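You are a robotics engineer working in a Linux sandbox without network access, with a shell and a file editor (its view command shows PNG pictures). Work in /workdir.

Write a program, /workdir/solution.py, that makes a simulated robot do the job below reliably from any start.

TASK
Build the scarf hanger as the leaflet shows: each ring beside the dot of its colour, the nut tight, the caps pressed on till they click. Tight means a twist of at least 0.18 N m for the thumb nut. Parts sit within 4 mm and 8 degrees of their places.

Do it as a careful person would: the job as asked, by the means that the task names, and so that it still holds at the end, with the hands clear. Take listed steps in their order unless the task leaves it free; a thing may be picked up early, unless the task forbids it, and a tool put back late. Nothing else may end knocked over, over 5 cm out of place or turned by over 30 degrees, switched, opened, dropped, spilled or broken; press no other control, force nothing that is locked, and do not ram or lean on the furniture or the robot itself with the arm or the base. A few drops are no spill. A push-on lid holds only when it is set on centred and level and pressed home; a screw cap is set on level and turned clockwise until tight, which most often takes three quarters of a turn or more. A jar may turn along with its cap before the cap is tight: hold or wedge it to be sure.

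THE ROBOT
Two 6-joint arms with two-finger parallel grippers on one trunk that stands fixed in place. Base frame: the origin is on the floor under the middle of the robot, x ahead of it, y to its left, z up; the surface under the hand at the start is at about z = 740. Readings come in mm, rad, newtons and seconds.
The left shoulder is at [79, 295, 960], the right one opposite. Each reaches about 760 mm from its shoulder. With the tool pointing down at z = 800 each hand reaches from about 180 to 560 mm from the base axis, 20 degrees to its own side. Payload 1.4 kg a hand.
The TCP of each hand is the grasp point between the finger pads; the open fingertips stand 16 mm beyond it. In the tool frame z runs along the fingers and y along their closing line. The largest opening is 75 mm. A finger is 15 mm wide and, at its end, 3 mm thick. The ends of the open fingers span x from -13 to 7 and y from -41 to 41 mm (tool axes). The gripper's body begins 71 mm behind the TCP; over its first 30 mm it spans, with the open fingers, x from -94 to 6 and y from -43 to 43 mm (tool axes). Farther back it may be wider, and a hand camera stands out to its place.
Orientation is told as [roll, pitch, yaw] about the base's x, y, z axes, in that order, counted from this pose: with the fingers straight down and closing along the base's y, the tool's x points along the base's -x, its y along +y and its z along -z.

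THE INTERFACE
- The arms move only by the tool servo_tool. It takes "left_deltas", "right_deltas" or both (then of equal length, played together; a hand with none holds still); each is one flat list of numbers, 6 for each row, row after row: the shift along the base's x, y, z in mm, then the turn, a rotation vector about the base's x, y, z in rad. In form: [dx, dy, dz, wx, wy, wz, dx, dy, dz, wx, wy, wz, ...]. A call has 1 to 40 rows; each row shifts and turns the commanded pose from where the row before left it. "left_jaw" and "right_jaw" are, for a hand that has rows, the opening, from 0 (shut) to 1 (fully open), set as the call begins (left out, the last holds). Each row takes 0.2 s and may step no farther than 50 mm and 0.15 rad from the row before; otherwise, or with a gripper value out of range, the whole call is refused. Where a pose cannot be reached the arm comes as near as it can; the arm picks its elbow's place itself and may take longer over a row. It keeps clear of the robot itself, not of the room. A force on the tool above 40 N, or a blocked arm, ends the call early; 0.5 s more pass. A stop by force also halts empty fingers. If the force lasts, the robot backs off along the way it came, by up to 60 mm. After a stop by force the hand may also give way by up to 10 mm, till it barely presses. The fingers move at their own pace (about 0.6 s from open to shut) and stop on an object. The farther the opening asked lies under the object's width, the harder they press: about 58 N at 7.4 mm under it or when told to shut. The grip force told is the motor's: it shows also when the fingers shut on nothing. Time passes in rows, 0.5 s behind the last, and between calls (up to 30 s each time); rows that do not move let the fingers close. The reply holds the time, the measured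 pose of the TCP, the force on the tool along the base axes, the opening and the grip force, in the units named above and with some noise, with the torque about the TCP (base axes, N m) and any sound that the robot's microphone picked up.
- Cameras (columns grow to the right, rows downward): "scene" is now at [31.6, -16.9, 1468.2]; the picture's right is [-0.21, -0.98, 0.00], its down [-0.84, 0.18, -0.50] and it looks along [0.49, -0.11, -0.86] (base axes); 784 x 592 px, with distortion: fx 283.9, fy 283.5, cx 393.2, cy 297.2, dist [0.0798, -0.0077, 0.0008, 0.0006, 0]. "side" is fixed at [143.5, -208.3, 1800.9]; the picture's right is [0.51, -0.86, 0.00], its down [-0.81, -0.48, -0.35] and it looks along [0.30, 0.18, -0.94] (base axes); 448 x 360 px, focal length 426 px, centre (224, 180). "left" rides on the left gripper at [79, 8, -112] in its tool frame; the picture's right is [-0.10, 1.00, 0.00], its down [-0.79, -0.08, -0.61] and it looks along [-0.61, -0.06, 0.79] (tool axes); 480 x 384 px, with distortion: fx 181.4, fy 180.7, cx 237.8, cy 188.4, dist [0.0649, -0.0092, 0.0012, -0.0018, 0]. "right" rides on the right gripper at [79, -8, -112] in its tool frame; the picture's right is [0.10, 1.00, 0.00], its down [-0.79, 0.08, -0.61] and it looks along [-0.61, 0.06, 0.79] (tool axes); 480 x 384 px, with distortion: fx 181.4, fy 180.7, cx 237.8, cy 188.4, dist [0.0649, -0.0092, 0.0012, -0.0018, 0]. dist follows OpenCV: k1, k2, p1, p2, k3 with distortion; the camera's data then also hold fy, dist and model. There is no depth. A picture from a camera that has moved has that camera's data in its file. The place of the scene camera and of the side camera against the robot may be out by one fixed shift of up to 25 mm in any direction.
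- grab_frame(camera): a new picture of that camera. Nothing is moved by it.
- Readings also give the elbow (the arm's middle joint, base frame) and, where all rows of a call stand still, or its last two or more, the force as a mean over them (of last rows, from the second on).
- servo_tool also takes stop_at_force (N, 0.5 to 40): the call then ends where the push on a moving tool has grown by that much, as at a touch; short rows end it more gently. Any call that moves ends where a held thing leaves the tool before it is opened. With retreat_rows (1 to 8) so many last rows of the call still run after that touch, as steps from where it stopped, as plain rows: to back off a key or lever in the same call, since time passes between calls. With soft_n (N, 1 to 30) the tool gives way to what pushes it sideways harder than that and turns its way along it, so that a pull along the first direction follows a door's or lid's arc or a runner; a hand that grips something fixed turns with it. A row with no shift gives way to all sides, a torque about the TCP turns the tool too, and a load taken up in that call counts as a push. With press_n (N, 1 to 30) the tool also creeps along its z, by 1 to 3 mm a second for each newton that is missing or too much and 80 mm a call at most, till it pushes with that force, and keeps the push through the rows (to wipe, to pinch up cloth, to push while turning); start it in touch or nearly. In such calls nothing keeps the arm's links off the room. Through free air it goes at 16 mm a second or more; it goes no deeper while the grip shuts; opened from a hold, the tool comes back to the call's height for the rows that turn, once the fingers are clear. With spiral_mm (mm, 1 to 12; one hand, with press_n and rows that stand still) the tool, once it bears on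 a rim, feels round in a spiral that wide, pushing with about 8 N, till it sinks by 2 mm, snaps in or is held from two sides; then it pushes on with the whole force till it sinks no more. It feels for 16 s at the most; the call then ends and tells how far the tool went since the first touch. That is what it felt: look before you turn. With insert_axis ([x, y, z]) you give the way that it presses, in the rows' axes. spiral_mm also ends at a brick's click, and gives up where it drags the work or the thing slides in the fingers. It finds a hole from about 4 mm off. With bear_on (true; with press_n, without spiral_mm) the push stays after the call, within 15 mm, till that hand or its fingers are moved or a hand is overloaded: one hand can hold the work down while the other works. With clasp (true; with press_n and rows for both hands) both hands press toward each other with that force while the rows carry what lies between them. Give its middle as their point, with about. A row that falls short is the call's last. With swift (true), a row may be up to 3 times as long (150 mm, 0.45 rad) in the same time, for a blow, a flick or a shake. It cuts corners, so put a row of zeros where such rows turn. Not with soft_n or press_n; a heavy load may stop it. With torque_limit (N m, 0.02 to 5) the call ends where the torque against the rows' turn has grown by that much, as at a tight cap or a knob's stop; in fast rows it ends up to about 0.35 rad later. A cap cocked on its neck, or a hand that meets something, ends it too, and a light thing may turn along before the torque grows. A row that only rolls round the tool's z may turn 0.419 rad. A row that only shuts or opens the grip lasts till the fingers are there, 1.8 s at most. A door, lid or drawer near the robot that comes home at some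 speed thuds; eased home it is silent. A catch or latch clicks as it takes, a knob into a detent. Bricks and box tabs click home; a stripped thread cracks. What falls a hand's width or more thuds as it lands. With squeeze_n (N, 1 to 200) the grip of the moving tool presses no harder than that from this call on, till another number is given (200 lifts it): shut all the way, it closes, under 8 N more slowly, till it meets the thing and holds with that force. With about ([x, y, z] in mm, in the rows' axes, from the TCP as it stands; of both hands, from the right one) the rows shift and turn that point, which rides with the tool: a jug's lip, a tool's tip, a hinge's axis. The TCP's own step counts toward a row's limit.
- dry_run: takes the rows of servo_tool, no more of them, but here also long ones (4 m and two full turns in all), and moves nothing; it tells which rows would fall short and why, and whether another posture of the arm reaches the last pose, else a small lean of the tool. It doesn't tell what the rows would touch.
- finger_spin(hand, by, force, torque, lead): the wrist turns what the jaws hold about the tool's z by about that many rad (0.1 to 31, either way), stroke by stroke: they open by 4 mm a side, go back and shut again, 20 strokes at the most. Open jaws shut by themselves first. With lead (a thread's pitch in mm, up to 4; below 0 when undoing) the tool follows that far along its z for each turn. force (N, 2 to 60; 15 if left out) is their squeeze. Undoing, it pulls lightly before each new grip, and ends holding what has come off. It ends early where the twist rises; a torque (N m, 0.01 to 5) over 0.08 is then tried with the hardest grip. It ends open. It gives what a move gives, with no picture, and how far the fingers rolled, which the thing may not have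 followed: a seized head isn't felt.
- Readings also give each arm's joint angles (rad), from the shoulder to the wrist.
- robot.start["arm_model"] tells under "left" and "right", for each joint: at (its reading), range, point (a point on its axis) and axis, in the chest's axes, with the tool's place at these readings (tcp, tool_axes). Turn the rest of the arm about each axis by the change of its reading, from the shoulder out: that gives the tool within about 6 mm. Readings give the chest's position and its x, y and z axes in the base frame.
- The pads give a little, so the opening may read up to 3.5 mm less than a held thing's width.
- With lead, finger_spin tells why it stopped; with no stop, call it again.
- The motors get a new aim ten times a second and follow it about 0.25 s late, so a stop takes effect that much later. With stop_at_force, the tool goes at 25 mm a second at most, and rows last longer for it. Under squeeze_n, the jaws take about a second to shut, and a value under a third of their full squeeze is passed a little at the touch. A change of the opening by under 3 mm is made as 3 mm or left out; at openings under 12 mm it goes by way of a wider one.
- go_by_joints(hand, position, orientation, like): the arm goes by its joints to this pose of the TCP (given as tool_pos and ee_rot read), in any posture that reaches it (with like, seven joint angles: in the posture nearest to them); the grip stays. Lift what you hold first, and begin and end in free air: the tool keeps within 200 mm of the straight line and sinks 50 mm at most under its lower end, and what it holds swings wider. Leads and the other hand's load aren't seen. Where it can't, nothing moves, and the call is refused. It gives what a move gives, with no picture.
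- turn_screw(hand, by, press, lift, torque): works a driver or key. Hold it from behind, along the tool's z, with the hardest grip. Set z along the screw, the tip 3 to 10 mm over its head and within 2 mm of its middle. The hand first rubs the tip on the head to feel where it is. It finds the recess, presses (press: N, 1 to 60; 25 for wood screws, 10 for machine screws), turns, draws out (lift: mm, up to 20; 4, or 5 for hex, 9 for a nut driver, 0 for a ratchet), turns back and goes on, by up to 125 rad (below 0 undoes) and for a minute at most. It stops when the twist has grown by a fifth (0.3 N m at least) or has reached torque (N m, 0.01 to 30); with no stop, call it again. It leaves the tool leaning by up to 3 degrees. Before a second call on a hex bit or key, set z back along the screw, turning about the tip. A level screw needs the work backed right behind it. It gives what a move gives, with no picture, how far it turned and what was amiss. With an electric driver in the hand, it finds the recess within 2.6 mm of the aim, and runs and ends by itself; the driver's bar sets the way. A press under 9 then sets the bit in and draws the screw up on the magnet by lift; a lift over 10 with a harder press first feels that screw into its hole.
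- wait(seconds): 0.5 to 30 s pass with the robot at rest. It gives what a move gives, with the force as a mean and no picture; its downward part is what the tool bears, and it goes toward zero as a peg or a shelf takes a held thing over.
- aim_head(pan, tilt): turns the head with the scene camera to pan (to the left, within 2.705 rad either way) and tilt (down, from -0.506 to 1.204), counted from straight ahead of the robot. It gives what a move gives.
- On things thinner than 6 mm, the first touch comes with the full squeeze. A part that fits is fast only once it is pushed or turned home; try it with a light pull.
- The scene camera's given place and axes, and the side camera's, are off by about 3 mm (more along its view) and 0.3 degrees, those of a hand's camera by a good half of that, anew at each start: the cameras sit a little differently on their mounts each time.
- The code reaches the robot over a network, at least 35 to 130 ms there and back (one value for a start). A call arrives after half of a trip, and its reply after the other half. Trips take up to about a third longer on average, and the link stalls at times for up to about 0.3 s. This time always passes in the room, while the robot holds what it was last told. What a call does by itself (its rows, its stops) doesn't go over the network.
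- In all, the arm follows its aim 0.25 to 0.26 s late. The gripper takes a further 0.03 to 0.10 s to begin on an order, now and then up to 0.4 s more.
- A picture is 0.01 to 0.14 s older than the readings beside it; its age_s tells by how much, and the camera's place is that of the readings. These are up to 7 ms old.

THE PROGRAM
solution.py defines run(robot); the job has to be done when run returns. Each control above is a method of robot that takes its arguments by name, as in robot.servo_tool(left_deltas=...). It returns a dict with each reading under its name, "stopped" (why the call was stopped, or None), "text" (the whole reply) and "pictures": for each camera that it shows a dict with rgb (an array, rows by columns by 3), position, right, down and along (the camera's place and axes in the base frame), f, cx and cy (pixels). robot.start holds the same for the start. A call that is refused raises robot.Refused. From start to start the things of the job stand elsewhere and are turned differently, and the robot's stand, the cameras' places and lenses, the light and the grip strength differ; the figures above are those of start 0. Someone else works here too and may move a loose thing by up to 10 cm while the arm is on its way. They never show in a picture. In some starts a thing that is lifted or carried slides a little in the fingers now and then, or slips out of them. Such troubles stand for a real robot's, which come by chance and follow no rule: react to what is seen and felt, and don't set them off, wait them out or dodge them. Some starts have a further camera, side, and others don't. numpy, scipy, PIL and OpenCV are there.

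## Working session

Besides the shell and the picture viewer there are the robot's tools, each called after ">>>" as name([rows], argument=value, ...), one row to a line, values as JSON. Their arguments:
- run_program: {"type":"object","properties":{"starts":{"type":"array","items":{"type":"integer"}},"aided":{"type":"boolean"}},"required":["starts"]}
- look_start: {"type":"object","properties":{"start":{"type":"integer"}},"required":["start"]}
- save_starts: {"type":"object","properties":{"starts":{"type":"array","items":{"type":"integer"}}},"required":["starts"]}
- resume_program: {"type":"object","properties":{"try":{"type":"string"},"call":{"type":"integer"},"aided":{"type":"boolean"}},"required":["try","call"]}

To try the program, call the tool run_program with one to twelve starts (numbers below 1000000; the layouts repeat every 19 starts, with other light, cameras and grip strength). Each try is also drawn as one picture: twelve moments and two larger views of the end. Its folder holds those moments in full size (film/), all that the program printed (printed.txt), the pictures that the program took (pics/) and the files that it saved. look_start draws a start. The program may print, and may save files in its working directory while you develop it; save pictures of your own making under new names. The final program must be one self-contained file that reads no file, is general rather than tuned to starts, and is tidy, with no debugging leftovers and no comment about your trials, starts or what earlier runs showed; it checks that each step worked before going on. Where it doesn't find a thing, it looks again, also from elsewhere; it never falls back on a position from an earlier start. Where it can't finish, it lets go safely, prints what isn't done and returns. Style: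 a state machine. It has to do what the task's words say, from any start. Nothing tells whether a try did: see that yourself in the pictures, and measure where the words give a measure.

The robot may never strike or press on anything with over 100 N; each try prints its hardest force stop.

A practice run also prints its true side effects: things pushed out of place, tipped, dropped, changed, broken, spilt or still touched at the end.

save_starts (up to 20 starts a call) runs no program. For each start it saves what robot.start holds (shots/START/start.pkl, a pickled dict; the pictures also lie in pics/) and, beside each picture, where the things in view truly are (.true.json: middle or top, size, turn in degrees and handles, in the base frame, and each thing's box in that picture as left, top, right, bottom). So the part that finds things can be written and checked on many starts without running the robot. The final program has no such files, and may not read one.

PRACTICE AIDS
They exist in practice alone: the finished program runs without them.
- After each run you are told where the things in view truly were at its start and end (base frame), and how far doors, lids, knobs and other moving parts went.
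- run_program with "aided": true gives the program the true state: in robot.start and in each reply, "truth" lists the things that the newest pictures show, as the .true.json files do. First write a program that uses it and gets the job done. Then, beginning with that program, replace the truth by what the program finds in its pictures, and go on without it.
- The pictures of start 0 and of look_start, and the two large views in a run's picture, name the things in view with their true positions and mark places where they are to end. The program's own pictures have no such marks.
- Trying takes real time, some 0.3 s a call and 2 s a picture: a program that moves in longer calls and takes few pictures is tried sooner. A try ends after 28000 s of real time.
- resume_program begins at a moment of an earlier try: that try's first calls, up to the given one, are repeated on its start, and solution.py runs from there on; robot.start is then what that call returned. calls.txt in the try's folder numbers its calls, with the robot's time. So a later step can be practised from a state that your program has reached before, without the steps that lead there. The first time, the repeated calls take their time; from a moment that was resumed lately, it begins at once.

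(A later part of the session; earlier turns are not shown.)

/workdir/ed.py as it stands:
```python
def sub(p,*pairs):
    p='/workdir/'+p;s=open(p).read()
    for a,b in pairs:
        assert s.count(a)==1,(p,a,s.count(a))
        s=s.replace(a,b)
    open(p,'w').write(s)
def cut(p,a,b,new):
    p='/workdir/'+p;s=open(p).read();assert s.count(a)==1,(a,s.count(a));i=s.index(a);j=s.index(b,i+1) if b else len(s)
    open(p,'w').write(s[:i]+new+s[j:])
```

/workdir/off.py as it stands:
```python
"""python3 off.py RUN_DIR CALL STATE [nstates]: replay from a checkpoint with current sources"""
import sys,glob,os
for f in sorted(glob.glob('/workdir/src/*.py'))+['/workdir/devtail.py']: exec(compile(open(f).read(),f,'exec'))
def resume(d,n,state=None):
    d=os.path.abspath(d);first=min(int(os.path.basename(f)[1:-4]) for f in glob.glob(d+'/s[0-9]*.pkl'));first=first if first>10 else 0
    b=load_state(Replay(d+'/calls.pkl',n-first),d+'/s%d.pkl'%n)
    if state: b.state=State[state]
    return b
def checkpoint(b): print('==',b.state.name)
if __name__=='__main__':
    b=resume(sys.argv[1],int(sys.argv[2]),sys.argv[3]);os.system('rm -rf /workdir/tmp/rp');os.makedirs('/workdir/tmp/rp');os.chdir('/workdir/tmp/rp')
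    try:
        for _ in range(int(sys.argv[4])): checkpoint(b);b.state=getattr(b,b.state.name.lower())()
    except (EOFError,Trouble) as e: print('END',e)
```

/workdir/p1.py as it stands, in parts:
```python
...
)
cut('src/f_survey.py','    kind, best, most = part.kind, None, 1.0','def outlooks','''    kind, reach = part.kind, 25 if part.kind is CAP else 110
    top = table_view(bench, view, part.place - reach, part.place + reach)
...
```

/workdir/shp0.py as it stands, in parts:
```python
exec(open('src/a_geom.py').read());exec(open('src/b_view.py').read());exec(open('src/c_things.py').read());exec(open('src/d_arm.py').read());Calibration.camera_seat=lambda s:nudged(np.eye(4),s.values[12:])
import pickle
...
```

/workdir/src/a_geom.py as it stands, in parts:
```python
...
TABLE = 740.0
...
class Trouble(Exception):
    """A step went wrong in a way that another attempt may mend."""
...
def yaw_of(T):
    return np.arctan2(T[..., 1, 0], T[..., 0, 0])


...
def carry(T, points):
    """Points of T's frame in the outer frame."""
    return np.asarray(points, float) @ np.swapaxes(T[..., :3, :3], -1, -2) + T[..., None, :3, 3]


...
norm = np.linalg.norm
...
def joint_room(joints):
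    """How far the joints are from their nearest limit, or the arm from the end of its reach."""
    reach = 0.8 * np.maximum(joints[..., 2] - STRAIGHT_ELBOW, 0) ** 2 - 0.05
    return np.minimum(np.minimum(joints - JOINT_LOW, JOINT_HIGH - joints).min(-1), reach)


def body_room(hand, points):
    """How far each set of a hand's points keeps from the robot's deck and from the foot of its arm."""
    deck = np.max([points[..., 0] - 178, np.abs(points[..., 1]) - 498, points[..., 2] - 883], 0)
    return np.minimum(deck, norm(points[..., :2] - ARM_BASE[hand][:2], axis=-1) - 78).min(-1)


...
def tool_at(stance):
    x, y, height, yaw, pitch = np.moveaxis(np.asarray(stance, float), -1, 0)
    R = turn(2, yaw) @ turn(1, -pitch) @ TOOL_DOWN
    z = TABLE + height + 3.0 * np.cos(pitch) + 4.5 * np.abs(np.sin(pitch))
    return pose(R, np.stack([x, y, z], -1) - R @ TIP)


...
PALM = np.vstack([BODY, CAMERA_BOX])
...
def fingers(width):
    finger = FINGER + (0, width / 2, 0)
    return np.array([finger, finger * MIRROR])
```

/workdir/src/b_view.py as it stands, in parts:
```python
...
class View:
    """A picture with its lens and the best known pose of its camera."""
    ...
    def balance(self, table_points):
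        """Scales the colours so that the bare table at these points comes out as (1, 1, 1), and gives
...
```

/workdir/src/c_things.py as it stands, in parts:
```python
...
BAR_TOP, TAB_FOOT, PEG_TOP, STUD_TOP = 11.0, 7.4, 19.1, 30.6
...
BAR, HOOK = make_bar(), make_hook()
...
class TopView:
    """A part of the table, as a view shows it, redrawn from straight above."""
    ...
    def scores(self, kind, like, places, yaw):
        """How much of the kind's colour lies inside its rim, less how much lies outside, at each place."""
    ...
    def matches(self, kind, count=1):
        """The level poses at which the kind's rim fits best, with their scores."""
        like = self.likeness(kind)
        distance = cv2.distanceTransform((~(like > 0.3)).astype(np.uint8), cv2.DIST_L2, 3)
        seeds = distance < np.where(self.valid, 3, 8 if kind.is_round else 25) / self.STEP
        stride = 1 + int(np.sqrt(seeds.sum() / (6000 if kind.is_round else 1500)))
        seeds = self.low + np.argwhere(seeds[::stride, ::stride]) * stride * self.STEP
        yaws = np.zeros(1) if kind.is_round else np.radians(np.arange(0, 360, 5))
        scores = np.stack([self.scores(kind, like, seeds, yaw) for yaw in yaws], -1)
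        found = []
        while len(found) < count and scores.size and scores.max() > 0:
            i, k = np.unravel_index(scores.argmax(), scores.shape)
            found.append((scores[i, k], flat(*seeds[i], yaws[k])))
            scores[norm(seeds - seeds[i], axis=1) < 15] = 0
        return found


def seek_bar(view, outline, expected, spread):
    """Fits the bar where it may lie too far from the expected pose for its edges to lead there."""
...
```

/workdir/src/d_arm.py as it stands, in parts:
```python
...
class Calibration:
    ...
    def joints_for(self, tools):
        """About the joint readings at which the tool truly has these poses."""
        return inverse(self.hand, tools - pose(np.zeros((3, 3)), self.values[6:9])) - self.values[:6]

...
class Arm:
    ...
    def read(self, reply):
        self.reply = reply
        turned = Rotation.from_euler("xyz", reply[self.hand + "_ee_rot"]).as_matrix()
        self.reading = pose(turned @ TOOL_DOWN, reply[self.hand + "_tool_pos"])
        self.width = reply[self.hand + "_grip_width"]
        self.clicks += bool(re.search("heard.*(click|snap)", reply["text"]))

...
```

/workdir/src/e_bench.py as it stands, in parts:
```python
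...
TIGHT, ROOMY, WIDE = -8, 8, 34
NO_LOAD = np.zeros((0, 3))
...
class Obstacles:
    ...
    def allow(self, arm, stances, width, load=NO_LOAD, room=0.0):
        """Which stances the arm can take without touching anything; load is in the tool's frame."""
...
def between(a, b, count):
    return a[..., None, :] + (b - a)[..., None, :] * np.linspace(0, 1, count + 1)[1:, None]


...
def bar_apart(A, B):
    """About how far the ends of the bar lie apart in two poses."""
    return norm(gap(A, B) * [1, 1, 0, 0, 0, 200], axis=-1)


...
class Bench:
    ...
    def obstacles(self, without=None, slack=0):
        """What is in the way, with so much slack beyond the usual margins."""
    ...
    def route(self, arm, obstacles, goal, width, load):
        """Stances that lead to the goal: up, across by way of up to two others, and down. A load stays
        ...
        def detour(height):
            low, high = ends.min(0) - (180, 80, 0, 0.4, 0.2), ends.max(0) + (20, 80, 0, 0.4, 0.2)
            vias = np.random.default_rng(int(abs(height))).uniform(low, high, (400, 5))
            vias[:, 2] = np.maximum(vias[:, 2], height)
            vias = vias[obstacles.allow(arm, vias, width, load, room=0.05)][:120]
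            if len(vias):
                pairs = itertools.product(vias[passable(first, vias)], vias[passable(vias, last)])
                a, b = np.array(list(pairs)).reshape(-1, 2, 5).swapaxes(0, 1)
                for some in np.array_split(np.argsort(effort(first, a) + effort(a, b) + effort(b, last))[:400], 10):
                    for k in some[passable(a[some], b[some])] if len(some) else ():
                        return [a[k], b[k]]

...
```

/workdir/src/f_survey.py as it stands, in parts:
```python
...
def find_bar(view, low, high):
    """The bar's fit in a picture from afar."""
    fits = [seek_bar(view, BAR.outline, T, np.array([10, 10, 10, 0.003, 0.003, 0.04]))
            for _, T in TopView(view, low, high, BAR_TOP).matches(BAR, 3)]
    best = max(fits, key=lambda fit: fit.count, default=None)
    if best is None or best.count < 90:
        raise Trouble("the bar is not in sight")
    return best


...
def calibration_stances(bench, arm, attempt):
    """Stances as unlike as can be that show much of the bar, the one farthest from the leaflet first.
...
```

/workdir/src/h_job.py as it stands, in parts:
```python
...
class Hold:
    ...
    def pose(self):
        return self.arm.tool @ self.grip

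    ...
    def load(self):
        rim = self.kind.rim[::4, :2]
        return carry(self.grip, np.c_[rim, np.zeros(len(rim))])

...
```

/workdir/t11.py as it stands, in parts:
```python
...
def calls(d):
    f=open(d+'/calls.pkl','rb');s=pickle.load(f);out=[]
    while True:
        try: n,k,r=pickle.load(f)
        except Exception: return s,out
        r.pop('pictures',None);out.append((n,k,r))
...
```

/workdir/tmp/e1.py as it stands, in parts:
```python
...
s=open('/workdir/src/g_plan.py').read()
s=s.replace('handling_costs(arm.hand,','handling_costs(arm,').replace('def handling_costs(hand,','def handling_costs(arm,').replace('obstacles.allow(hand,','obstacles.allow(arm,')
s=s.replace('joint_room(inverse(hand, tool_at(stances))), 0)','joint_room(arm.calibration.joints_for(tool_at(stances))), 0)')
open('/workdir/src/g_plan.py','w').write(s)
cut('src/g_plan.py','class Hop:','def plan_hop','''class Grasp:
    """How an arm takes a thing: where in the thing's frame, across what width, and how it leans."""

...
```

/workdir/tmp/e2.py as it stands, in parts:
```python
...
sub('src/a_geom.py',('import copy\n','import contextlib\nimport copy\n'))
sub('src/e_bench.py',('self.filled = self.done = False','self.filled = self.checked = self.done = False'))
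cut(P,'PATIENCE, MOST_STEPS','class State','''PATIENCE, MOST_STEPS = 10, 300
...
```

View /workdir/tmp/b.png

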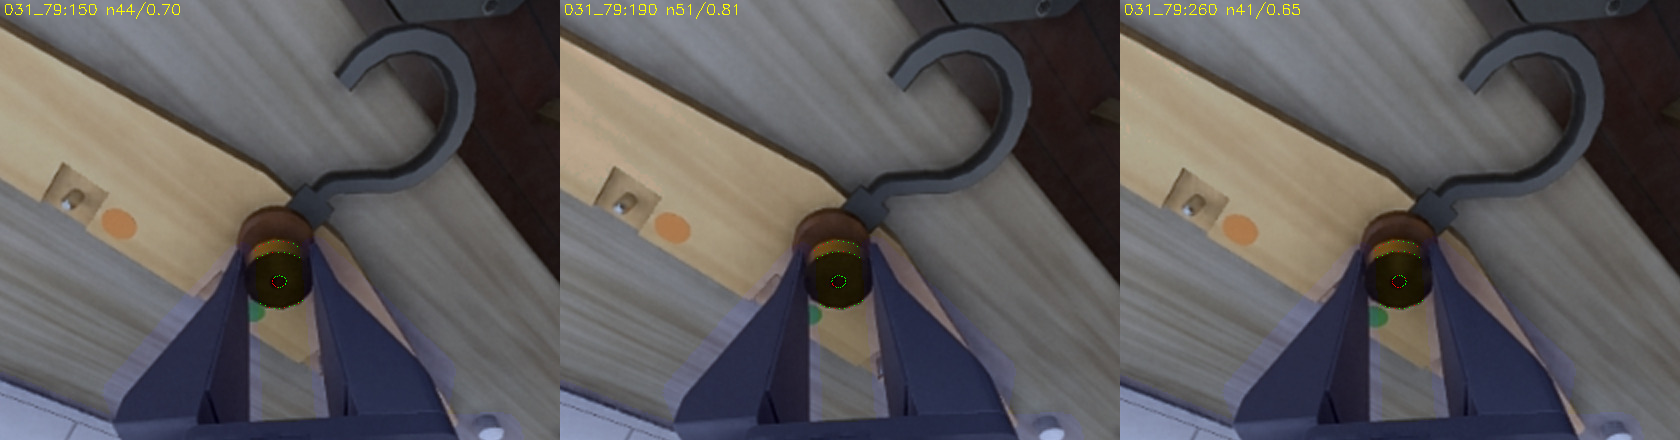

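```bash
cd /workdir && cat > t57.py <<'E'
import glob,re,numpy as np
rows=[]
for d in sorted(glob.glob('runs/03[01]_start*')):
    L=open(d+'/printed.txt').read().split('\n')
    for i,l in enumerate(L):
        if l.startswith('low') and i+2<len(L) and L[i+1].startswith('shut') and L[i+2].startswith('grip'):
            a=l.split(']')[1].split();rise=float(L[i+1].split()[1])-float(a[0])-float(a[1])
            corr=np.array(re.findall(r'\[([^\]]*)\]',L[i+2])[-1].split(),float)
            kind=L[i-1].split(' n')[0][5:] 
            j=i+3;n=0;res=''
            while not L[j].startswith('==') : j+=1
            st=L[j].split()[2];j+=1
            while j<len(L) and not L[j].startswith('=='):
                n+=L[j].startswith('SUNK');res+=L[j][-25:] if L[j].startswith('Trying') else '';j+=1
            rows.append((d[5:],i,kind,float(a[0]),rise,corr[0],st,n,res))
R=np.array([r[4] for r in rows]);print(len(R),np.histogram(R,[-9,-1,-.5,.5,1,1.5,2,3,9]))
print('over floor',np.histogram([r[3] for r in rows],[0,1.3,1.6,2,2.5,3,3.5,4,5,9]))
for r in rows:
    if abs(r[4])>0.8: print(*[('%.2f'%x if isinstance(x,float) else x) for x in r])
E
python3 t57.py
```

```text
524 (array([  4,   7, 244, 110,  80,  30,  39,  10]), array([-9. , -1. , -0.5,  0.5,  1. ,  1.5,  2. ,  3. ,  9. ]))
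over floor (array([  2, 100, 186, 134,  78,  19,   5,   0,   0]), array([0. , 1.3, 1.6, 2. , 2.5, 3. , 3.5, 4. , 5. , 9. ]))
030_start57 171 hook 2.63 1.04 0.88 MOUNT 0  has slid in the fingers.
030_start57 323 hook 1.66 1.23 1.59 LAY 0 
030_start57 333 hook 1.63 1.00 1.32 LAY 0 
030_start57 353 hook 2.32 1.33 0.91 LAY 0 
030_start57 391 hook 1.86 0.98 2.04 LAY 0 
030_start57 439 hook 2.23 0.81 -0.30 LAY 0 
030_start57 449 hook 2.35 0.82 0.37 LAY 0 
030_start57 459 hook 1.70 2.27 3.30 LAY 0 
030_start57 479 hook 1.51 2.58 1.93 LAY 0 
030_start57 499 hook 1.86 1.93 1.81 LAY 0 
030_start57 509 hook 2.19 1.41 0.91 LAY 0 
030_start57 519 hook 1.61 0.89 1.10 LAY 0 
030_start57 529 hook 1.48 2.17 2.03 LAY 0 
030_start57 549 hook 1.76 1.00 2.29 LAY 0 
030_start57 569 hook 1.88 2.64 1.08 LAY 0 
030_start57 617 hook 1.92 1.11 0.97 LAY 0 
030_start57 657 hook 1.93 0.86 1.84 LAY 0 
030_start57 687 hook 1.85 0.96 0.60 LAY 0 
030_start57 737 hook 2.70 1.25 1.06 LAY 0 
030_start57 747 hook 1.98 2.17 2.02 LAY 0 
030_start57 757 hook 2.29 1.06 1.39 LAY 0 
030_start57 797 hook 1.62 0.85 1.23 LAY 0 
030_start57 815 hook 1.48 1.31 1.40 LAY 0 
030_start57 853 hook 1.43 0.99 2.82 LAY 0 
030_start57 873 hook 2.42 2.44 1.72 LAY 0 
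030_start57 883 hook 1.52 2.58 2.24 LAY 0 
030_start57 923 hook 2.06 0.98 0.56 LAY 0 
030_start58 27 purple ring 1.62 1.01 0.59 LAY 0 
030_start58 55 hook 2.13 1.06 0.49 MOUNT 1 
030_start58 91 clamp disc 1.70 1.33 3.61 LAY 0 
030_start58 101 clamp disc 2.11 1.28 0.94 MOUNT 1 
030_start58 235 orange ring 1.96 1.71 -0.20 LAY 0 
030_start58 279 green ring 1.45 1.56 -0.81 MOUNT 1 
030_start58 357 purple ring 1.68 0.85 1.80 MOUNT 1 
030_start58 512 cap 1.46 1.07 0.33 MOUNT 1 
030_start59 37 thumb 2.29 1.19 0.37 LAY 0 
030_start59 107 clamp disc 1.83 1.27 0.96 LAY 0 
030_start59 117 clamp disc 2.15 0.87 0.40 MOUNT 0  has slid in the fingers.
030_start59 311 orange ring 1.44 0.95 1.66 LAY 0 
030_start59 355 green ring 3.75 -1.04 0.91 MOUNT 1 
030_start59 431 purple ring 1.59 1.55 0.99 LAY 0 
030_start59 441 purple ring 1.82 1.20 0.98 MOUNT 0  has slid in the fingers.
030_start60 36 hook 1.41 1.57 1.73 MOUNT 1 
030_start60 196 pink ring 1.63 1.26 1.26 LAY 0 
030_start60 206 pink ring 2.26 1.57 1.06 MOUNT 1 
030_start60 239 orange ring 2.06 1.23 0.28 LAY 0 
030_start60 249 orange ring 1.89 1.56 1.56 MOUNT 1 
030_start60 279 green ring 1.87 1.48 1.10 MOUNT 0  bar is not where it was.
030_start60 297 green ring 2.50 1.38 1.06 MOUNT 0  bar is not where it was.
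030_start60 315 green ring 1.61 1.06 0.19 MOUNT 0  bar is not where it was.
030_start60 348 green ring 2.59 2.86 2.04 LAY 0 
030_start60 358 purple ring 0.55 2.33 2.37 LAY 0 
030_start60 368 blue ring 2.86 1.90 -1.39 LAY 0 
030_start61 27 hook 3.02 0.94 1.06 MOUNT 1 
030_start61 275 pink ring 2.62 0.82 0.97 MOUNT 1 
030_start61 421 purple ring 2.90 1.07 2.18 MOUNT 2 
030_start63 65 hook 1.88 2.07 1.26 MOUNT 1 
030_start63 111 clamp disc 1.85 0.97 -1.56 LAY 0 
030_start63 121 clamp disc 1.40 2.06 3.73 MOUNT 0  has slid in the fingers.
030_start63 148 clamp disc 2.38 0.90 0.30 MOUNT 1 
030_start63 204 thumb 2.09 2.60 3.10 MOUNT 1 
030_start63 351 pink ring 2.26 2.04 2.30 MOUNT 1 
030_start65 82 clamp disc 1.50 1.63 2.33 LAY 0 
030_start65 491 purple ring 2.32 0.84 0.10 LAY 0 es under the purple ring.
030_start65 553 cap 2.45 2.36 2.27 LAY 0 
030_start65 563 cap 2.21 1.33 -0.75 MOUNT 1 
030_start65 636 cap 2.43 2.47 0.27 MOUNT 1 
030_start65 678 cap 1.92 1.60 0.04 MOUNT 1 
030_start65 716 cap 1.70 1.10 -0.19 MOUNT 1 
030_start68 37 hook 1.86 2.31 -1.05 LAY 0 
030_start68 47 hook 3.97 1.12 6.47 MOUNT 1 
030_start68 88 cap 2.57 2.26 0.79 LAY 0 
030_start68 107 clamp disc 2.64 3.02 -0.06 LAY 0 
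030_start68 117 clamp disc 1.71 3.20 2.09 MOUNT 1 
030_start68 156 thumb 2.17 1.76 2.31 MOUNT 1 
030_start68 239 pink ring 2.68 2.63 1.41 MOUNT 2 
030_start68 305 orange ring 2.96 2.55 2.63 LAY 0 
030_start68 315 orange ring 2.13 1.54 2.19 MOUNT 1 
030_start68 429 purple ring 1.64 1.48 2.11 MOUNT 0  has slid in the fingers.
030_start68 495 cap 1.70 1.37 1.32 MOUNT 1 
030_start68 767 cap 1.62 1.90 0.78 LAY 0 
030_start69 50 hook 1.75 3.07 1.48 MOUNT 1 
030_start69 88 clamp disc 1.66 1.12 1.76 LAY 0 
030_start69 98 clamp disc 3.11 1.71 1.05 MOUNT 1 
030_start69 220 pink ring 1.88 1.10 -0.11 LAY 0 
030_start69 230 pink ring 2.04 1.70 -0.07 MOUNT 1 
030_start69 272 orange ring 2.68 1.28 0.16 LAY 0 
030_start69 385 purple ring 3.04 1.19 1.38 MOUNT 1 
030_start69 441 cap 1.46 2.37 -0.26 MOUNT 1 
030_start69 533 cap 1.58 -0.90 -0.51 MOUNT 1 
030_start69 579 cap 2.48 1.35 -0.27 LAY 0 
030_start69 589 cap 1.69 2.26 0.78 MOUNT 1 
030_start71 89 hook 1.55 0.85 -0.14 MOUNT 1 
030_start71 122 clamp disc 1.84 1.30 0.80 MOUNT 1 
030_start71 159 thumb 1.84 1.26 0.90 MOUNT 1 
030_start71 228 pink ring 2.12 1.00 0.24 MOUNT 1 
030_start71 559 cap 1.90 0.90 0.76 MOUNT 1 
030_start71 594 cap 2.56 2.15 2.05 LAY 0 
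030_start72 27 purple ring 1.82 0.83 0.15 LAY 0 
030_start72 65 hook 2.19 2.09 1.22 MOUNT 1 
030_start72 111 clamp disc 1.77 0.80 1.20 LAY 0 
030_start72 192 thumb 2.06 1.47 1.40 MOUNT 1 
030_start72 284 pink ring 1.40 1.05 1.36 MOUNT 1 
030_start72 318 orange ring 2.20 1.68 0.31 MOUNT 1 
030_start72 399 blue ring 2.22 0.93 1.36 LAY 0 
030_start75 49 hook 2.26 2.82 1.37 MOUNT 1 
030_start75 95 clamp disc 1.16 1.64 2.38 LAY 0 
030_start75 120 clamp disc 2.15 1.39 0.34 MOUNT 1 
030_start75 165 thumb 1.80 2.61 1.28 LAY 0 
030_start75 262 pink ring 2.41 1.18 -0.85 MOUNT 1 
030_start75 306 orange ring 2.21 1.98 1.88 MOUNT 1 
030_start75 493 cap 1.57 1.46 0.10 LAY 0 
030_start75 535 cap 1.96 0.91 -1.80 LAY 0 
030_start75 623 cap 2.86 -1.42 -0.70 MOUNT 2 
031_start76 88 clamp disc 1.48 1.35 0.76 MOUNT 1  has slid in the fingers.
031_start76 123 clamp disc 1.47 1.39 1.40 MOUNT 1 
031_start76 156 thumb 2.34 -0.91 -0.41 LAY 0 
031_start76 263 pink ring 1.45 1.25 1.05 MOUNT 1 
031_start76 305 orange ring 2.95 4.17 2.18 LAY 0 
031_start76 390 blue ring 1.78 1.05 1.18 MOUNT 1 
031_start76 420 purple ring 1.64 1.47 1.08 MOUNT 1 
031_start76 583 cap 2.68 -1.29 -0.78 MOUNT 1 
031_start77 27 purple ring 2.35 0.88 0.35 LAY 0 
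031_start77 37 green ring 1.86 1.45 1.33 LAY 0 
031_start77 170 clamp disc 1.44 1.00 0.09 MOUNT 1 
031_start77 215 thumb 2.48 1.27 1.18 MOUNT 1 
031_start77 332 orange ring 1.59 1.71 1.41 MOUNT 1 
031_start77 650 cap 1.83 2.13 1.50 MOUNT 1 
031_start78 129 clamp disc 2.16 -0.85 -0.02 LAY 0 
031_start78 294 orange ring 1.59 0.92 0.35 LAY 0 
031_start78 430 purple ring 1.68 2.56 1.19 LAY 0 
031_start78 440 purple ring 1.71 0.94 1.01 MOUNT 1 
031_start79 40 hook 1.67 1.32 0.40 LAY 0 
031_start79 50 hook 2.90 1.89 0.82 MOUNT 1 
031_start79 83 clamp disc 2.58 3.35 5.90 LAY 0 
031_start79 93 clamp disc 1.76 1.52 1.80 MOUNT 1 
031_start79 132 thumb 1.60 2.55 2.54 MOUNT 6 t does not go on its pin.
031_start79 361 pink ring 2.40 2.26 2.26 LAY 0 
031_start79 371 pink ring 1.81 1.34 0.80 MOUNT 1 
031_start79 410 orange ring 2.00 1.32 1.93 LAY 0 
031_start79 454 green ring 2.43 1.11 0.66 MOUNT 2 
031_start79 516 blue ring 1.81 0.85 1.52 LAY 0 
031_start79 596 cap 1.96 0.82 -0.24 LAY 0 
031_start79 633 cap 1.67 0.81 -1.03 MOUNT 1 
031_start79 669 cap 2.29 1.28 1.01 LAY 0 
031_start79 679 cap 2.04 0.80 -1.14 MOUNT 1 
031_start80 123 clamp disc 1.60 2.32 -0.40 MOUNT 1 
031_start80 246 pink ring 1.56 0.86 0.82 MOUNT 1 
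031_start80 598 cap 1.96 0.95 0.39 MOUNT 1 
031_start81 81 clamp disc 2.51 1.14 0.00 LAY 0 
031_start81 295 pink ring 2.08 3.87 1.95 LAY 0 
031_start81 305 pink ring 2.64 1.10 1.16 MOUNT 2 
031_start81 431 green ring 1.80 2.12 0.34 MOUNT 2 
031_start81 603 cap 2.02 0.81 0.43 MOUNT 1 
031_start81 641 cap 2.54 1.39 0.99 MOUNT 6 
031_start81 852 cap 1.97 1.18 0.44 MOUNT 1 
031_start82 32 green ring 1.88 1.43 2.33 LAY 0 
031_start82 122 clamp disc 2.87 0.85 0.84 LAY 0 
031_start82 166 thumb 1.81 2.38 1.22 LAY 0 
031_start82 176 thumb 1.57 1.58 -0.04 MOUNT 1 
031_start82 302 pink ring 2.02 1.97 0.89 MOUNT 1 
031_start82 342 blue ring 2.56 1.19 1.01 LAY 0 
031_start82 408 green ring 1.84 1.72 0.88 MOUNT 1 
031_start82 438 blue ring 2.09 2.87 2.10 LAY 0 
031_start82 511 cap 1.67 1.40 0.58 MOUNT 1 
031_start82 553 cap 1.88 3.47 -0.60 MOUNT 1 
031_start82 666 cap 1.59 1.29 -0.27 MOUNT 1 
031_start83 181 pink ring 2.00 1.36 1.32 LAY 0 
031_start83 191 pink ring 2.32 1.13 1.00 MOUNT 2 
031_start83 260 orange ring 2.87 1.39 2.03 MOUNT 1 
031_start83 290 green ring 1.98 1.03 1.01 MOUNT 1 
031_start83 323 blue ring 2.34 1.52 1.20 MOUNT 1 
031_start83 356 purple ring 3.65 1.23 0.62 LAY 0 
031_start83 366 purple ring 2.15 0.82 0.95 MOUNT 1 
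031_start83 475 cap 2.02 0.80 0.37 MOUNT 1 
031_start84 36 hook 1.60 1.31 0.93 LAY 0 
031_start84 46 hook 1.77 2.56 1.70 MOUNT 1 
031_start84 102 clamp disc 1.65 3.52 1.30 MOUNT 1 
031_start84 207 pink ring 2.57 2.03 0.33 MOUNT 1 
031_start84 243 orange ring 2.87 2.68 0.58 LAY 0 
031_start84 304 green ring 2.13 0.94 -0.27 LAY 0 
031_start84 354 blue ring 1.93 1.80 0.35 MOUNT 2 
031_start84 427 purple ring 1.60 1.17 0.97 LAY 0 
031_start84 474 cap 2.51 1.00 0.97 LAY 0 
031_start84 484 cap 2.75 1.34 -0.09 MOUNT 1 
031_start85 27 cap 1.60 0.98 -0.21 LAY 0 
031_start85 37 green ring 2.33 1.10 0.43 LAY 0 
031_start85 65 hook 2.74 0.84 0.46 LAY 0 
031_start85 75 hook 1.45 1.20 -1.04 LAY 0 
031_start85 172 clamp disc 2.47 2.25 1.87 MOUNT 2 
031_start85 392 orange ring 2.74 1.59 1.59 MOUNT 1 
031_start85 420 green ring 2.72 0.91 1.84 MOUNT 1 
031_start85 462 blue ring 1.86 1.16 1.09 MOUNT 1 
031_start85 582 cap 1.99 1.48 0.20 MOUNT 1 
031_start85 686 cap 1.68 1.22 0.32 LAY 0 
031_start86 35 hook 2.05 1.28 -0.34 LAY 0 
031_start86 78 clamp disc 2.23 3.59 0.37 MOUNT 1 
031_start86 223 pink ring 1.61 1.89 1.91 MOUNT 1 
031_start86 263 orange ring 2.29 0.93 -0.13 MOUNT 1 
031_start86 306 green ring 2.21 0.91 2.14 MOUNT 1 
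031_start86 369 purple ring 1.91 1.11 0.55 MOUNT 1 
031_start86 580 cap 2.44 2.18 -0.80 MOUNT 1 
031_start87 37 hook 2.38 1.21 0.04 MOUNT 1 
031_start87 78 clamp disc 2.11 1.89 5.56 LAY 0 
031_start87 121 thumb 3.35 1.22 1.99 LAY 0 
031_start87 200 pink ring 1.42 1.58 3.50 MOUNT 1 
031_start87 233 orange ring 1.66 0.87 1.36 LAY 0 
031_start87 247 orange ring 1.95 0.82 1.17 MOUNT 2 
031_start87 346 blue ring 1.65 3.56 1.24 MOUNT 1 
031_start87 382 purple ring 2.52 2.74 1.48 MOUNT 1 
031_start87 549 cap 1.82 0.87 -0.09 MOUNT 1 
031_start87 591 cap 1.46 -1.08 -0.96 MOUNT 1 
```

```bash
cd /workdir && cat > t58.py <<'E'
exec(open('/workdir/off.py').read().split("if __name__")[0])
def note(*a): pass
for d in sorted(glob.glob('runs/0[23][019]_start*'))[int(sys.argv[1])::2]:
    if not os.path.exists(d+'/calls.pkl'): continue
    f=open(d+'/calls.pkl','rb');s=pickle.load(f)
    if s.get('time',0)>1: continue
    for i in range(12 if d.endswith('82') else 4):
        try: n,k,r=pickle.load(f)
        except EOFError: break
        if n=='grab_frame':
            view=View(r['pictures']['scene'])
            x, y = np.meshgrid(np.arange(380, 560, 6), np.arange(-350, 350, 6))
            view.balance(np.c_[x.ravel(), y.ravel(), np.full(x.size, TABLE)])
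            M=TopView(view,(200,-400),(760,400),BAR_TOP).matches(BAR,3)
            fits=[seek_bar(view, BAR.outline, T, np.array([10, 10, 10, 0.003, 0.003, 0.04])) for _,T in M]
            print(d[5:],int(d.split('start')[1])%19,*['| %.2f n%d/%.2f %s %.0f'%(sc,f_.count,f_.share,np.round(f_.pose[:3,3]).astype(int),np.degrees(yaw_of(f_.pose))) for (sc,_),f_ in zip(M,fits)],flush=True)
E
(python3 t58.py 0 > tmp/o0 2>&1 & python3 t58.py 1 > tmp/o1 2>&1; wait); cat tmp/o0 tmp/o1 | sort
```

```text
029_start40 2 | 0.73 n130/0.69 [361 107 728] 91 | 0.63 n129/0.69 [360 107 729] 91 | 0.55 n130/0.69 [360 107 729] 91
029_start41 3 | 0.59 n135/0.72 [506 -57 736] 113 | 0.55 n134/0.71 [506 -57 736] 113 | 0.49 n134/0.71 [506 -57 736] 113
029_start43 5 | 0.69 n163/0.87 [467 -70 736] -71 | 0.63 n163/0.87 [467 -70 736] -71 | 0.62 n58/0.31 [548 407 715] -0
029_start44 6 | 0.61 n106/0.56 [ 558 -105  724] -90 | 0.58 n103/0.55 [ 566 -111  713] -90 | 0.51 n60/0.32 [569 396 742] 0
029_start45 7 | 0.76 n153/0.81 [346  23 738] -98 | 0.62 n151/0.80 [347  23 737] -98 | 0.48 n153/0.81 [346  23 738] -98
029_start47 9 | 0.41 n120/0.64 [471 -43 726] -93 | 0.40 n120/0.64 [471 -43 726] -93 | 0.38 n125/0.66 [478 -41 714] -93
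029_start48 10 | 0.63 n122/0.65 [344 -21 735] -81 | 0.47 n121/0.64 [344 -21 734] -81 | 0.43 n121/0.64 [344 -21 734] -81
029_start49 11 | 0.44 n121/0.64 [464 -87 730] -86 | 0.42 n122/0.65 [464 -87 729] -86 | 0.39 n109/0.58 [456 -88 743] -86
029_start51 13 | 0.84 n138/0.73 [446  -3 733] -94 | 0.65 n136/0.72 [445  -3 735] -94 | 0.51 n139/0.74 [445  -3 734] -94
029_start53 15 | 0.68 n112/0.60 [349  21 737] 92 | 0.51 n116/0.62 [350  22 735] 92 | 0.47 n110/0.59 [353  24 729] 92
029_start54 16 | 0.58 n164/0.87 [459 -56 731] -90 | 0.56 n165/0.88 [459 -56 731] -90 | 0.55 n164/0.87 [459 -56 731] -90
029_start55 17 | 0.78 n118/0.63 [373 -28 732] 94 | 0.56 n122/0.65 [375 -29 727] 94 | 0.56 n123/0.65 [375 -30 727] 94
030_start57 0 | 0.52 n150/0.80 [421 -70 727] -92 | 0.48 n149/0.79 [421 -70 728] -91 | 0.44 n149/0.79 [421 -70 727] -92
030_start58 1 | 0.65 n151/0.80 [429  74 733] -92 | 0.58 n149/0.79 [429  74 733] -92 | 0.56 n149/0.79 [429  74 733] -92
030_start59 2 | 0.81 n129/0.69 [348  95 734] 91 | 0.73 n128/0.68 [348  95 734] 91 | 0.52 n128/0.68 [348  95 734] 91
030_start60 3 | 0.59 n147/0.78 [505 -38 734] 113 | 0.59 n143/0.76 [505 -38 734] 113 | 0.50 n141/0.75 [505 -38 734] 113
030_start61 4 | 0.71 n165/0.88 [290   1 726] -90 | 0.71 n161/0.86 [290   1 726] -90 | 0.58 n165/0.88 [291   1 726] -90
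030_start63 6 | 0.55 n124/0.66 [ 532 -108  732] -90 | 0.53 n122/0.65 [ 532 -107  732] -90 | 0.52 n123/0.65 [ 532 -108  732] -90
030_start65 8 | 0.73 n147/0.78 [455   4 733] 94 | 0.51 n146/0.78 [455   4 733] 94 | 0.51 n146/0.78 [455   4 733] 94
030_start68 11 | 0.60 n123/0.65 [474 -98 737] -85 | 0.57 n124/0.66 [474 -98 737] -85 | 0.56 n123/0.65 [474 -97 737] -85
030_start69 12 | 0.55 n133/0.71 [ 487 -128  725] 68 | 0.54 n133/0.71 [ 487 -128  725] 68 | 0.47 n133/0.71 [ 487 -128  725] 68
030_start71 14 | 0.61 n134/0.71 [427   4 730] -90 | 0.59 n136/0.72 [428   4 728] -90 | 0.56 n136/0.72 [428   4 727] -90
030_start72 15 | 0.70 n139/0.74 [356  39 732] 92 | 0.55 n140/0.74 [356  39 732] 92 | 0.54 n140/0.74 [355  39 733] 92
030_start75 18 | 0.65 n136/0.72 [ 497 -189  736] 116 | 0.49 n137/0.73 [ 495 -188  740] 116 | 0.41 n137/0.73 [ 495 -188  740] 116
031_start76 0 | 0.56 n131/0.70 [429 -72 739] -92 | 0.53 n131/0.70 [429 -72 739] -92 | 0.52 n131/0.70 [429 -72 739] -92
031_start77 1 | 0.55 n123/0.65 [423  64 744] -92 | 0.53 n124/0.66 [427  65 736] -92 | 0.51 n126/0.67 [422  64 746] -92
031_start78 2 | 0.68 n138/0.73 [345 110 727] 91 | 0.62 n138/0.73 [345 110 727] 91 | 0.48 n140/0.74 [345 110 727] 91
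031_start79 3 | 0.52 n137/0.73 [500 -57 734] 113 | 0.50 n143/0.76 [500 -57 735] 113 | 0.47 n142/0.76 [500 -57 734] 113
031_start80 4 | 0.65 n127/0.68 [305  12 734] -91 | 0.57 n129/0.69 [304  13 736] -91 | 0.52 n128/0.68 [305  12 734] -91
031_start81 5 | 0.69 n156/0.83 [458 -79 729] -71 | 0.57 n59/0.31 [539 378 753] 0 | 0.57 n57/0.30 [550 378 753] 0
031_start82 6 | 0.54 n54/0.29 [591 398 738] 0 | 0.54 n67/0.36 [542 394 744] 0 | 0.53 n67/0.36 [541 394 745] 0
031_start82 6 | 0.57 n64/0.34 [543 396 741] 0 | 0.54 n65/0.35 [601 392 752] 0 | 0.54 n62/0.33 [542 395 742] 0
031_start82 6 | 0.59 n118/0.63 [ 531 -101  723] -90 | 0.56 n118/0.63 [ 530 -101  725] -90 | 0.56 n68/0.36 [540 395 744] 0
031_start83 7 | 0.79 n125/0.66 [341  31 730] -99 | 0.62 n128/0.68 [342  30 729] -99 | 0.50 n127/0.68 [341  30 730] -99
031_start84 8 | 0.55 n118/0.63 [464   4 727] 94 | 0.42 n116/0.62 [464   4 728] 94 | 0.40 n114/0.61 [462   4 731] 94
031_start85 9 | 0.42 n141/0.75 [459 -68 736] -93 | 0.40 n138/0.73 [460 -68 735] -93 | 0.38 n137/0.73 [459 -68 736] -93
031_start86 10 | 0.78 n130/0.69 [339 -17 735] -81 | 0.57 n131/0.70 [339 -17 735] -81 | 0.54 n132/0.70 [339 -17 735] -81
031_start87 11 | 0.69 n124/0.66 [447 -95 727] -85 | 0.56 n127/0.68 [447 -95 727] -85 | 0.47 n124/0.66 [447 -95 727] -85
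```

```bash
cd /workdir && cat > t57.py <<'E'
import glob,re,numpy as np
rows=[]
for d in sorted(glob.glob('runs/03[01]_start*')):
    L=open(d+'/printed.txt').read().split('\n')
    for i,l in enumerate(L):
        if l.startswith('low') and i+2<len(L) and L[i+1].startswith('shut') and L[i+2].startswith('grip'):
            a=l.split(']')[1].split();rise=float(L[i+1].split()[1])-float(a[0])-float(a[1])
            corr=np.array(re.findall(r'\[([^\]]*)\]',L[i+2])[-1].split(),float)
            kind=L[i-1].split(' n')[0][5:].split()[-1]
            j=i+3;n=0;down=np.nan;dep=np.nan;snap=np.nan
            while not L[j].startswith('==') : j+=1
            j+=1
            while j<len(L) and not L[j].startswith('=='):
                n+=L[j].startswith('SUNK')
                if L[j].startswith('DOWN'): down=float(L[j].split('[')[1].split()[2])
                if L[j].startswith('DEPTH'): dep=float(L[j].split()[1])
                j+=1
            rows.append((kind,float(a[0]),rise,corr[0],n,down,dep))
for k in ('ring','hook','disc','thumb','cap'):
    A=np.array([r[1:] for r in rows if r[0]==k]);s=A[:,1]
    print(k,len(A),'rise %.2f+-%.2f'%(s.mean(),s.std()),'corr~rise',np.polyfit(s,A[:,2],1).round(2),end=' ')
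    for c,nm in ((4,'down'),(5,'depth')):
        m=np.isfinite(A[:,c])
        if m.sum()>3:
            p=np.polyfit(s[m],A[m,c],1);print(nm,m.sum(),p.round(2),'sd %.2f->%.2f'%(A[m,c].std(),(A[m,c]-np.polyval(p,s[m])).std()),end=' ')
    m=A[:,3]>0;print('tries lo/hi',A[m&(s<1),3].mean().round(2),A[m&(s>=1),3].mean().round(2))
E
python3 t57.py
```

```text
ring 189 rise 0.83+-0.81 corr~rise [0.38 0.47] down 108 [0.05 0.3 ] sd 0.96->0.96 depth 108 [0.27 6.65] sd 1.51->1.50 tries lo/hi 1.03 1.19
hook 111 rise 0.76+-0.78 corr~rise [0.1  1.13] down 24 [0.53 0.3 ] sd 1.44->1.35 depth 26 [0.4  9.96] sd 3.79->3.78 tries lo/hi 1.56 1.0
disc 48 rise 1.09+-1.04 corr~rise [0.4  0.89] down 23 [-0.28 -0.14] sd 0.90->0.84 depth 23 [0.4  9.68] sd 1.07->0.96 tries lo/hi 1.33 1.08
thumb 35 rise 0.64+-0.90 corr~rise [0.62 0.38] depth 24 [0.03 4.43] sd 0.90->0.90 tries lo/hi 1.24 1.71
cap 141 rise 0.50+-0.74 corr~rise [ 0.31 -0.14] depth 105 [0.04 5.33] sd 0.86->0.86 tries lo/hi 1.1 1.29
```

```bash
cd /workdir && python3 - <<'E'
from ed import *
sub('src/c_things.py',("            scores[norm(seeds - seeds[i], axis=1) < 15] = 0\n","            scores[norm(seeds - seeds[i], axis=1) < (50 if kind is BAR else 15)] = 0\n"))
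sub('src/f_survey.py',('''    fits = [seek_bar(view, BAR.outline, T, np.array([10, 10, 10, 0.003, 0.003, 0.04]))
            for _, T in TopView(view, low, high, BAR_TOP).matches(BAR, 3)]
    best = max(fits, key=lambda fit: fit.count, default=None)
    if best is None or best.count < 90:
        raise Trouble("the bar is not in sight")
    return best
''','''    spread = np.array([10, 10, 10, 0.003, 0.003, 0.04])
    fits = [seek_bar(view, BAR.outline, T, spread) for _, T in TopView(view, low, high, BAR_TOP).matches(BAR, 10)]
    best = max(fits, key=lambda fit: fit.count, default=None)
    if best is None or best.count < 90:
        raise Trouble("the bar is not in sight")
    return best
'''))
E
cat > t58.py <<'E'
exec(open('/workdir/off.py').read().split("if __name__")[0])
def note(*a): pass
for d in sorted(glob.glob('runs/0[23][019]_start*'))[int(sys.argv[1])::2]:
    if not os.path.exists(d+'/calls.pkl'): continue
    f=open(d+'/calls.pkl','rb');s=pickle.load(f)
    if s.get('time',0)>1: continue
    for i in range(12 if d.endswith('82') else 4):
        try: n,k,r=pickle.load(f)
        except EOFError: break
        if n=='grab_frame':
            view=View(r['pictures']['scene']);t=time.time()
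            x, y = np.meshgrid(np.arange(380, 560, 6), np.arange(-350, 350, 6))
            view.balance(np.c_[x.ravel(), y.ravel(), np.full(x.size, TABLE)])
            M=TopView(view,(200,-400),(760,400),BAR_TOP).matches(BAR,10)
            fits=[seek_bar(view, BAR.outline, T, np.array([10, 10, 10, 0.003, 0.003, 0.04])) for _,T in M]
            k=np.argmax([f_.count for f_ in fits]);b=fits[k]
            print(d[5:].replace('start',''),k,b.count,np.round(b.pose[:3,3]).astype(int),'%.0f'%np.degrees(yaw_of(b.pose)),'false',max([f_.count for f_ in fits if bar_apart(f_.pose,b.pose)>30]+[0]),'%.0fs'%(time.time()-t),flush=True)
E
(python3 t58.py 0 > tmp/o0 2>&1 & python3 t58.py 1 > tmp/o1 2>&1; wait); cat tmp/o0 tmp/o1 | sort | paste - - 
```

```text
029_40 0 130 [361 107 728] 91 false 61 2s	029_41 0 135 [506 -57 736] 113 false 65 2s
029_43 0 163 [467 -70 736] -71 false 64 3s	029_44 8 109 [ 558 -112  724] -90 false 60 2s
029_45 0 153 [346  23 738] -98 false 76 2s	029_47 0 120 [471 -43 726] -93 false 67 2s
029_48 0 122 [344 -21 735] -81 false 62 2s	029_49 0 121 [464 -87 730] -86 false 57 3s
029_51 0 138 [446  -3 733] -94 false 78 2s	029_53 1 117 [353  19 727] 92 false 66 2s
029_54 1 165 [459 -56 731] -90 false 84 3s	029_55 0 118 [373 -28 732] 94 false 50 2s
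030_57 0 150 [421 -70 727] -92 false 81 3s	030_58 0 151 [429  74 733] -92 false 63 3s
030_59 0 129 [348  95 734] 91 false 59 2s	030_60 0 147 [505 -38 734] 113 false 63 3s
030_61 0 165 [290   1 726] -90 false 89 3s	030_63 0 124 [ 532 -108  732] -90 false 63 2s
030_65 0 147 [455   4 733] 94 false 50 2s	030_68 0 123 [474 -98 737] -85 false 67 2s
030_69 0 133 [ 487 -128  725] 68 false 68 3s	030_71 0 134 [427   4 730] -90 false 67 2s
030_72 0 139 [356  39 732] 92 false 64 3s	030_75 0 136 [ 497 -189  736] 116 false 69 3s
031_76 0 131 [429 -72 739] -92 false 65 3s	031_77 0 123 [423  64 744] -92 false 65 3s
031_78 1 139 [345 110 727] 91 false 64 3s	031_79 0 137 [500 -57 734] 113 false 50 3s
031_80 0 127 [305  12 734] -91 false 67 3s	031_81 0 156 [458 -79 729] -71 false 92 3s
031_82 0 118 [ 531 -101  723] -90 false 71 3s	031_82 6 112 [ 531 -106  724] -90 false 64 3s
031_82 9 113 [ 528 -106  728] -90 false 64 3s	031_83 0 125 [341  31 730] -99 false 60 3s
031_84 0 118 [464   4 727] 94 false 56 3s	031_85 0 141 [459 -68 736] -93 false 57 3s
031_86 2 132 [338 -17 735] -81 false 66 3s	031_87 5 127 [447 -95 727] -85 false 56 3s
```

```bash
cd /workdir && cat > t59.py <<'E'
exec(open('/workdir/off.py').read().split("if __name__")[0])
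b=resume('runs/031_start80',5);bench=b.bench;arm=b.arms[0]
st=next(calibration_stances(bench,arm,0));print(arm.stance,st,bench.low,bench.leaflet[:2,3])
for slack in (WIDE,0,TIGHT):
    ob=bench.obstacles(slack=slack)
    print(slack,ob.allow(arm,np.array([arm.stance,st]),75,room=-0.03),bench.route(arm,ob,st,75,NO_LOAD) is not None)
print(arm.calibration.joints_for(tool_at([arm.stance,st])))
S=between(arm.stance,st,20);print(ob.allow(arm,S,75,room=-0.03).astype(int),joint_room(arm.calibration.joints_for(tool_at(S))))
print(body_room('left',carry(tool_at(S),np.vstack([*fingers(75),PALM]))))
E
python3 t59.py
```

```text
[214.21 519.01 220.7    0.6   -0.  ] [218.68 -15.12 104.96   0.12   0.38] [ 205.33 -460.82] [476.88  11.43]
34 [ True  True] False
0 [ True  True] False
-8 [ True  True] False
[[ 0.91  0.15  0.11 -0.25  0.   -0.3 ]
 [-1.17  0.34  0.33 -0.77  0.36  1.28]]
[1 1 1 0 0 0 0 0 0 0 1 1 1 1 1 1 1 1 1 1] [0.18 0.22 0.25 0.28 0.3  0.32 0.34 0.36 0.39 0.42 0.45 0.49 0.53 0.56 0.59 0.62 0.64 0.65 0.65 0.65]
[ 52.96  29.9    8.84  -8.58 -23.68 -36.67 -48.72 -42.89 -24.95  -3.29  18.86  19.48  20.53  20.56  17.74  18.58  19.43  15.9   10.4   11.17]
```

```bash
cd /workdir && python3 - <<'E'
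from ed import *
sub('src/e_bench.py',('''            vias = np.random.default_rng(int(abs(height)))''','''            high[0] = max(high[0], 380)
            vias = np.random.default_rng(int(abs(height)))'''))
E
python3 t59.py | sed -n 2,4p; grep -n -B4 "left the tool" runs/0[23]*_start*/printed.txt | grep -E "left the tool|==|pick|shut" | cut -c6-150
```

```text
34 [ True  True] True
0 [ True  True] True
-8 [ True  True] True
029_start41/printed.txt:176:  TEXT 295 stopped in row 3 (left hand): the held thing left the tool; the commanded pose is now the measured one
029_start54/printed.txt-209-shut 1.85 25.00
029_start54/printed.txt-211-== 215 MOUNT 388s real 369
029_start54/printed.txt:212:  TEXT 216 stopped in row 11 (left hand): the held thing left the tool; the commanded pose is now the measured one
029_start54/printed.txt:213:Trying to put the part on its pin: the left arm was stopped: stopped in row 11 (left hand): the held thing left the t
029_start54/printed.txt-309-== 359 TIGHTEN 728s real 620
029_start54/printed.txt:313:  TEXT 383 stopped in row 4 (right hand): the held thing left the tool; the commanded pose is now the measured one
030_start60/printed.txt-381-== 624 RECOVER 1312s real 988
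030_start60/printed.txt:383:  TEXT 626 stopped in row 5 (right hand): the held thing left the tool; the commanded pose is now the measured one
031_start78/printed.txt-175-pick thumb nut n78/0.75 p[426.68 314.07 741.98] r[-0.08 -0.04  0.  ] sw0.04 [1.22 2.33 1.98]
031_start78/printed.txt-177-shut 3.86 26.20
031_start78/printed.txt:179:  TEXT 242 stopped in row 5 (left hand): the held thing left the tool; the commanded pose is now the measured one
```

```bash
cd /workdir && sed -n 170,190p runs/029_start41/printed.txt | cut -c1-150; echo; sed -n 206,226p runs/029_start54/printed.txt | cut -c1-150; echo; sed -n 308,320p runs/029_start54/printed.txt | cut -c1-150; grep -h "^shut" runs/03[01]*/printed.txt | awk '$3>20 && $3<30 {print $3}' | sort -n | tr '\n' ' '
```

```text
low [-1.47 -0.74] 3.72 1.15
stroke [457.53   9.82  23.23  -2.49  -0.  ] 0.01 0.00 [ 493.24 -176.63    5.41    1.57    0.7 ]
stroke [459.52   9.42  21.91  -2.5   -0.01] 0.06 0.00 [ 493.14 -176.63    5.71    1.57    0.7 ]
stroke [458.11  10.34  22.16  -2.49  -0.  ] 0.06 0.00 [ 493.17 -176.62    5.97    1.57    0.7 ]
stroke [459.99  10.03  22.19  -2.49  -0.01] 0.02 0.00 [ 493.35 -176.52    6.34    1.58    0.7 ]
stroke [459.37  10.95  22.13  -2.49  -0.01] 0.03 0.00 [ 493.35 -176.52    6.54    1.58    0.7 ]
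  TEXT 295 stopped in row 3 (left hand): the held thing left the tool; the commanded pose is now the measured one
  TEXT 296 stopped in row 12 (left hand): the torque grew by the amount asked; the commanded pose is now the measured one
stroke [461.28  11.68  22.32  -0.14   0.01] -0.06 0.12 [ 492.35 -176.63    6.32    1.57    0.7 ]
twist [457.5    8.78  21.83   1.16  -0.01] 0.08 [ 491.02 -176.74    6.24    1.57    0.7 ]
twist [458.04   9.77  21.47   1.09  -0.  ] 0.13 [ 490.29 -176.75    6.13    1.58    0.69]
twist [460.25   9.05  21.61   1.02   0.  ] 0.09 [ 489.49 -177.07    6.      1.57    0.7 ]
twist [460.79  10.31  21.42   0.96   0.01] 0.13 [ 487.93 -177.08    5.84    1.57    0.69]
twist [460.85  10.65  21.63   0.88   0.01] 0.09 [ 487.83 -177.08    5.85    1.57    0.69]
twist [460.9   11.27  21.44   0.81   0.01] 0.12 [ 487.83 -177.08    5.85    1.57    0.69]
twist [461.3   11.49  21.51   0.74   0.01] 0.12 [ 487.64 -177.08    5.75    1.57    0.69]
twist [464.06  10.83  22.14   0.67   0.02] 0.10 [ 487.54 -177.08    5.75    1.57    0.69]
twist [464.16  10.72  22.18   0.61   0.02] 0.14 [ 487.34 -177.39    5.72    1.57    0.69]
twist [465.17  10.03  21.76   0.54   0.02] 0.15 [ 487.11 -177.4     5.67    1.58    0.69]
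twist [465.98   9.97  22.18   0.47   0.02] 0.15 [ 486.61 -177.4     5.45    1.57    0.69]
twist [467.52   9.5   22.28   0.4    0.02] 0.18 [ 486.2  -177.51    5.43    1.57    0.7 ]

== 201 PICK 366s real 357
pick thumb nut n85/0.82 p[549.13 235.8  740.53] r[0.03 0.09 0.  ] sw-0.09 [-1.61  0.47  0.53]
low [-3.26  0.27] 2.15 -1.97
shut 1.85 25.00
grip n44/0.75 p[ 517.53 -301.78  738.19] r[  0.06  -0.04 -53.86] sw0.12 [ 2.08 -0.04  0.15] 25.00
== 215 MOUNT 388s real 369
  TEXT 216 stopped in row 11 (left hand): the held thing left the tool; the commanded pose is now the measured one
Trying to put the part on its pin: the left arm was stopped: stopped in row 11 (left hand): the held thing left the tool; the commanded pose is now th
== 216 RECOVER 391s real 372
== 216 SURVEY 391s real 372
survey n231/0.86 p[430.85 -56.45 740.03] r[  0.37   0.22 -90.01] sw-0.07 ['th', 'pi', 'or', 'gr', 'bl', 'pu', 'ca', 'ca', 'ca', 'ca', 'ca']
== 218 PLAN 398s real 376
HOP thumb nut left [ 0.    0.    4.29 28.  ] 0.00 [485.64 120.97] [449.1  -56.46] True 1.04
== 218 PICK 398s real 377
pick thumb nut n78/0.75 p[486.04 123.39 742.88] r[-0.09  0.09 -0.  ] sw-0.13 [0.4  2.42 2.88]
low [-2.87  1.23] 1.53 -1.13
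shut 0.57 26.20
grip n43/0.69 p[-307.63  391.58  739.05] r[ -0.06   0.04 114.02] sw-0.07 [0.93 0.31 0.15] 26.20
== 231 MOUNT 421s real 391
grip n44/0.71 p[-328.07  311.21  784.21] r[ -0.89   0.08 114.01] sw-0.07 [-0.   -0.17  0.03] 26.20
slid [ 0.   -0.09 -0.01] [-0.   -0.37  0.  ]

== 359 PLAN 728s real 620
== 359 TIGHTEN 728s real 620
low [-1.61  0.36] 1.42 -0.02
stroke [448.92 -53.31  22.64  -1.29  -0.01] 0.03 0.00 [399.7  126.49   1.54  -1.51   0.7 ]
stroke [447.85 -54.77  21.66  -1.29  -0.01] 0.05 0.00 [400.13 125.25   1.97  -1.51   0.7 ]
  TEXT 383 stopped in row 4 (right hand): the held thing left the tool; the commanded pose is now the measured one
stroke [448.53 -54.84  20.84  -1.29  -0.01] 0.02 0.00 [400.53 125.54   1.77  -1.51   0.7 ]
  TEXT 388 stopped in row 24 (right hand): the torque grew by the amount asked; the commanded pose is now the measured one
stroke [445.35 -54.1   21.61  -0.27  -0.01] -0.01 0.12 [400.83 125.73   1.86  -1.51   0.7 ]
Trying to turn the nut tight: the fingers did not close on the nut.
== 391 RECOVER 835s real 702
== 395 SURVEY 841s real 708
survey n241/0.89 p[424.66 -52.99 739.85] r[  0.31   0.27 -90.36] sw-0.05 ['pi', 'or', 'gr', 'bl', 'pu', 'ca', 'ca', 'ca', 'ca', 'ca']
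24.80 24.80 24.80 25.00 25.10 25.10 25.20 25.20 25.20 25.30 25.30 25.80 25.90 26.10 26.10 26.20 26.20 26.20 26.30 26.30 26.40 26.40 26.50 26.60 26.60 26.70 26.70 26.70 26.80 26.80 26.80 26.80 26.80 26.90 26.90 
```

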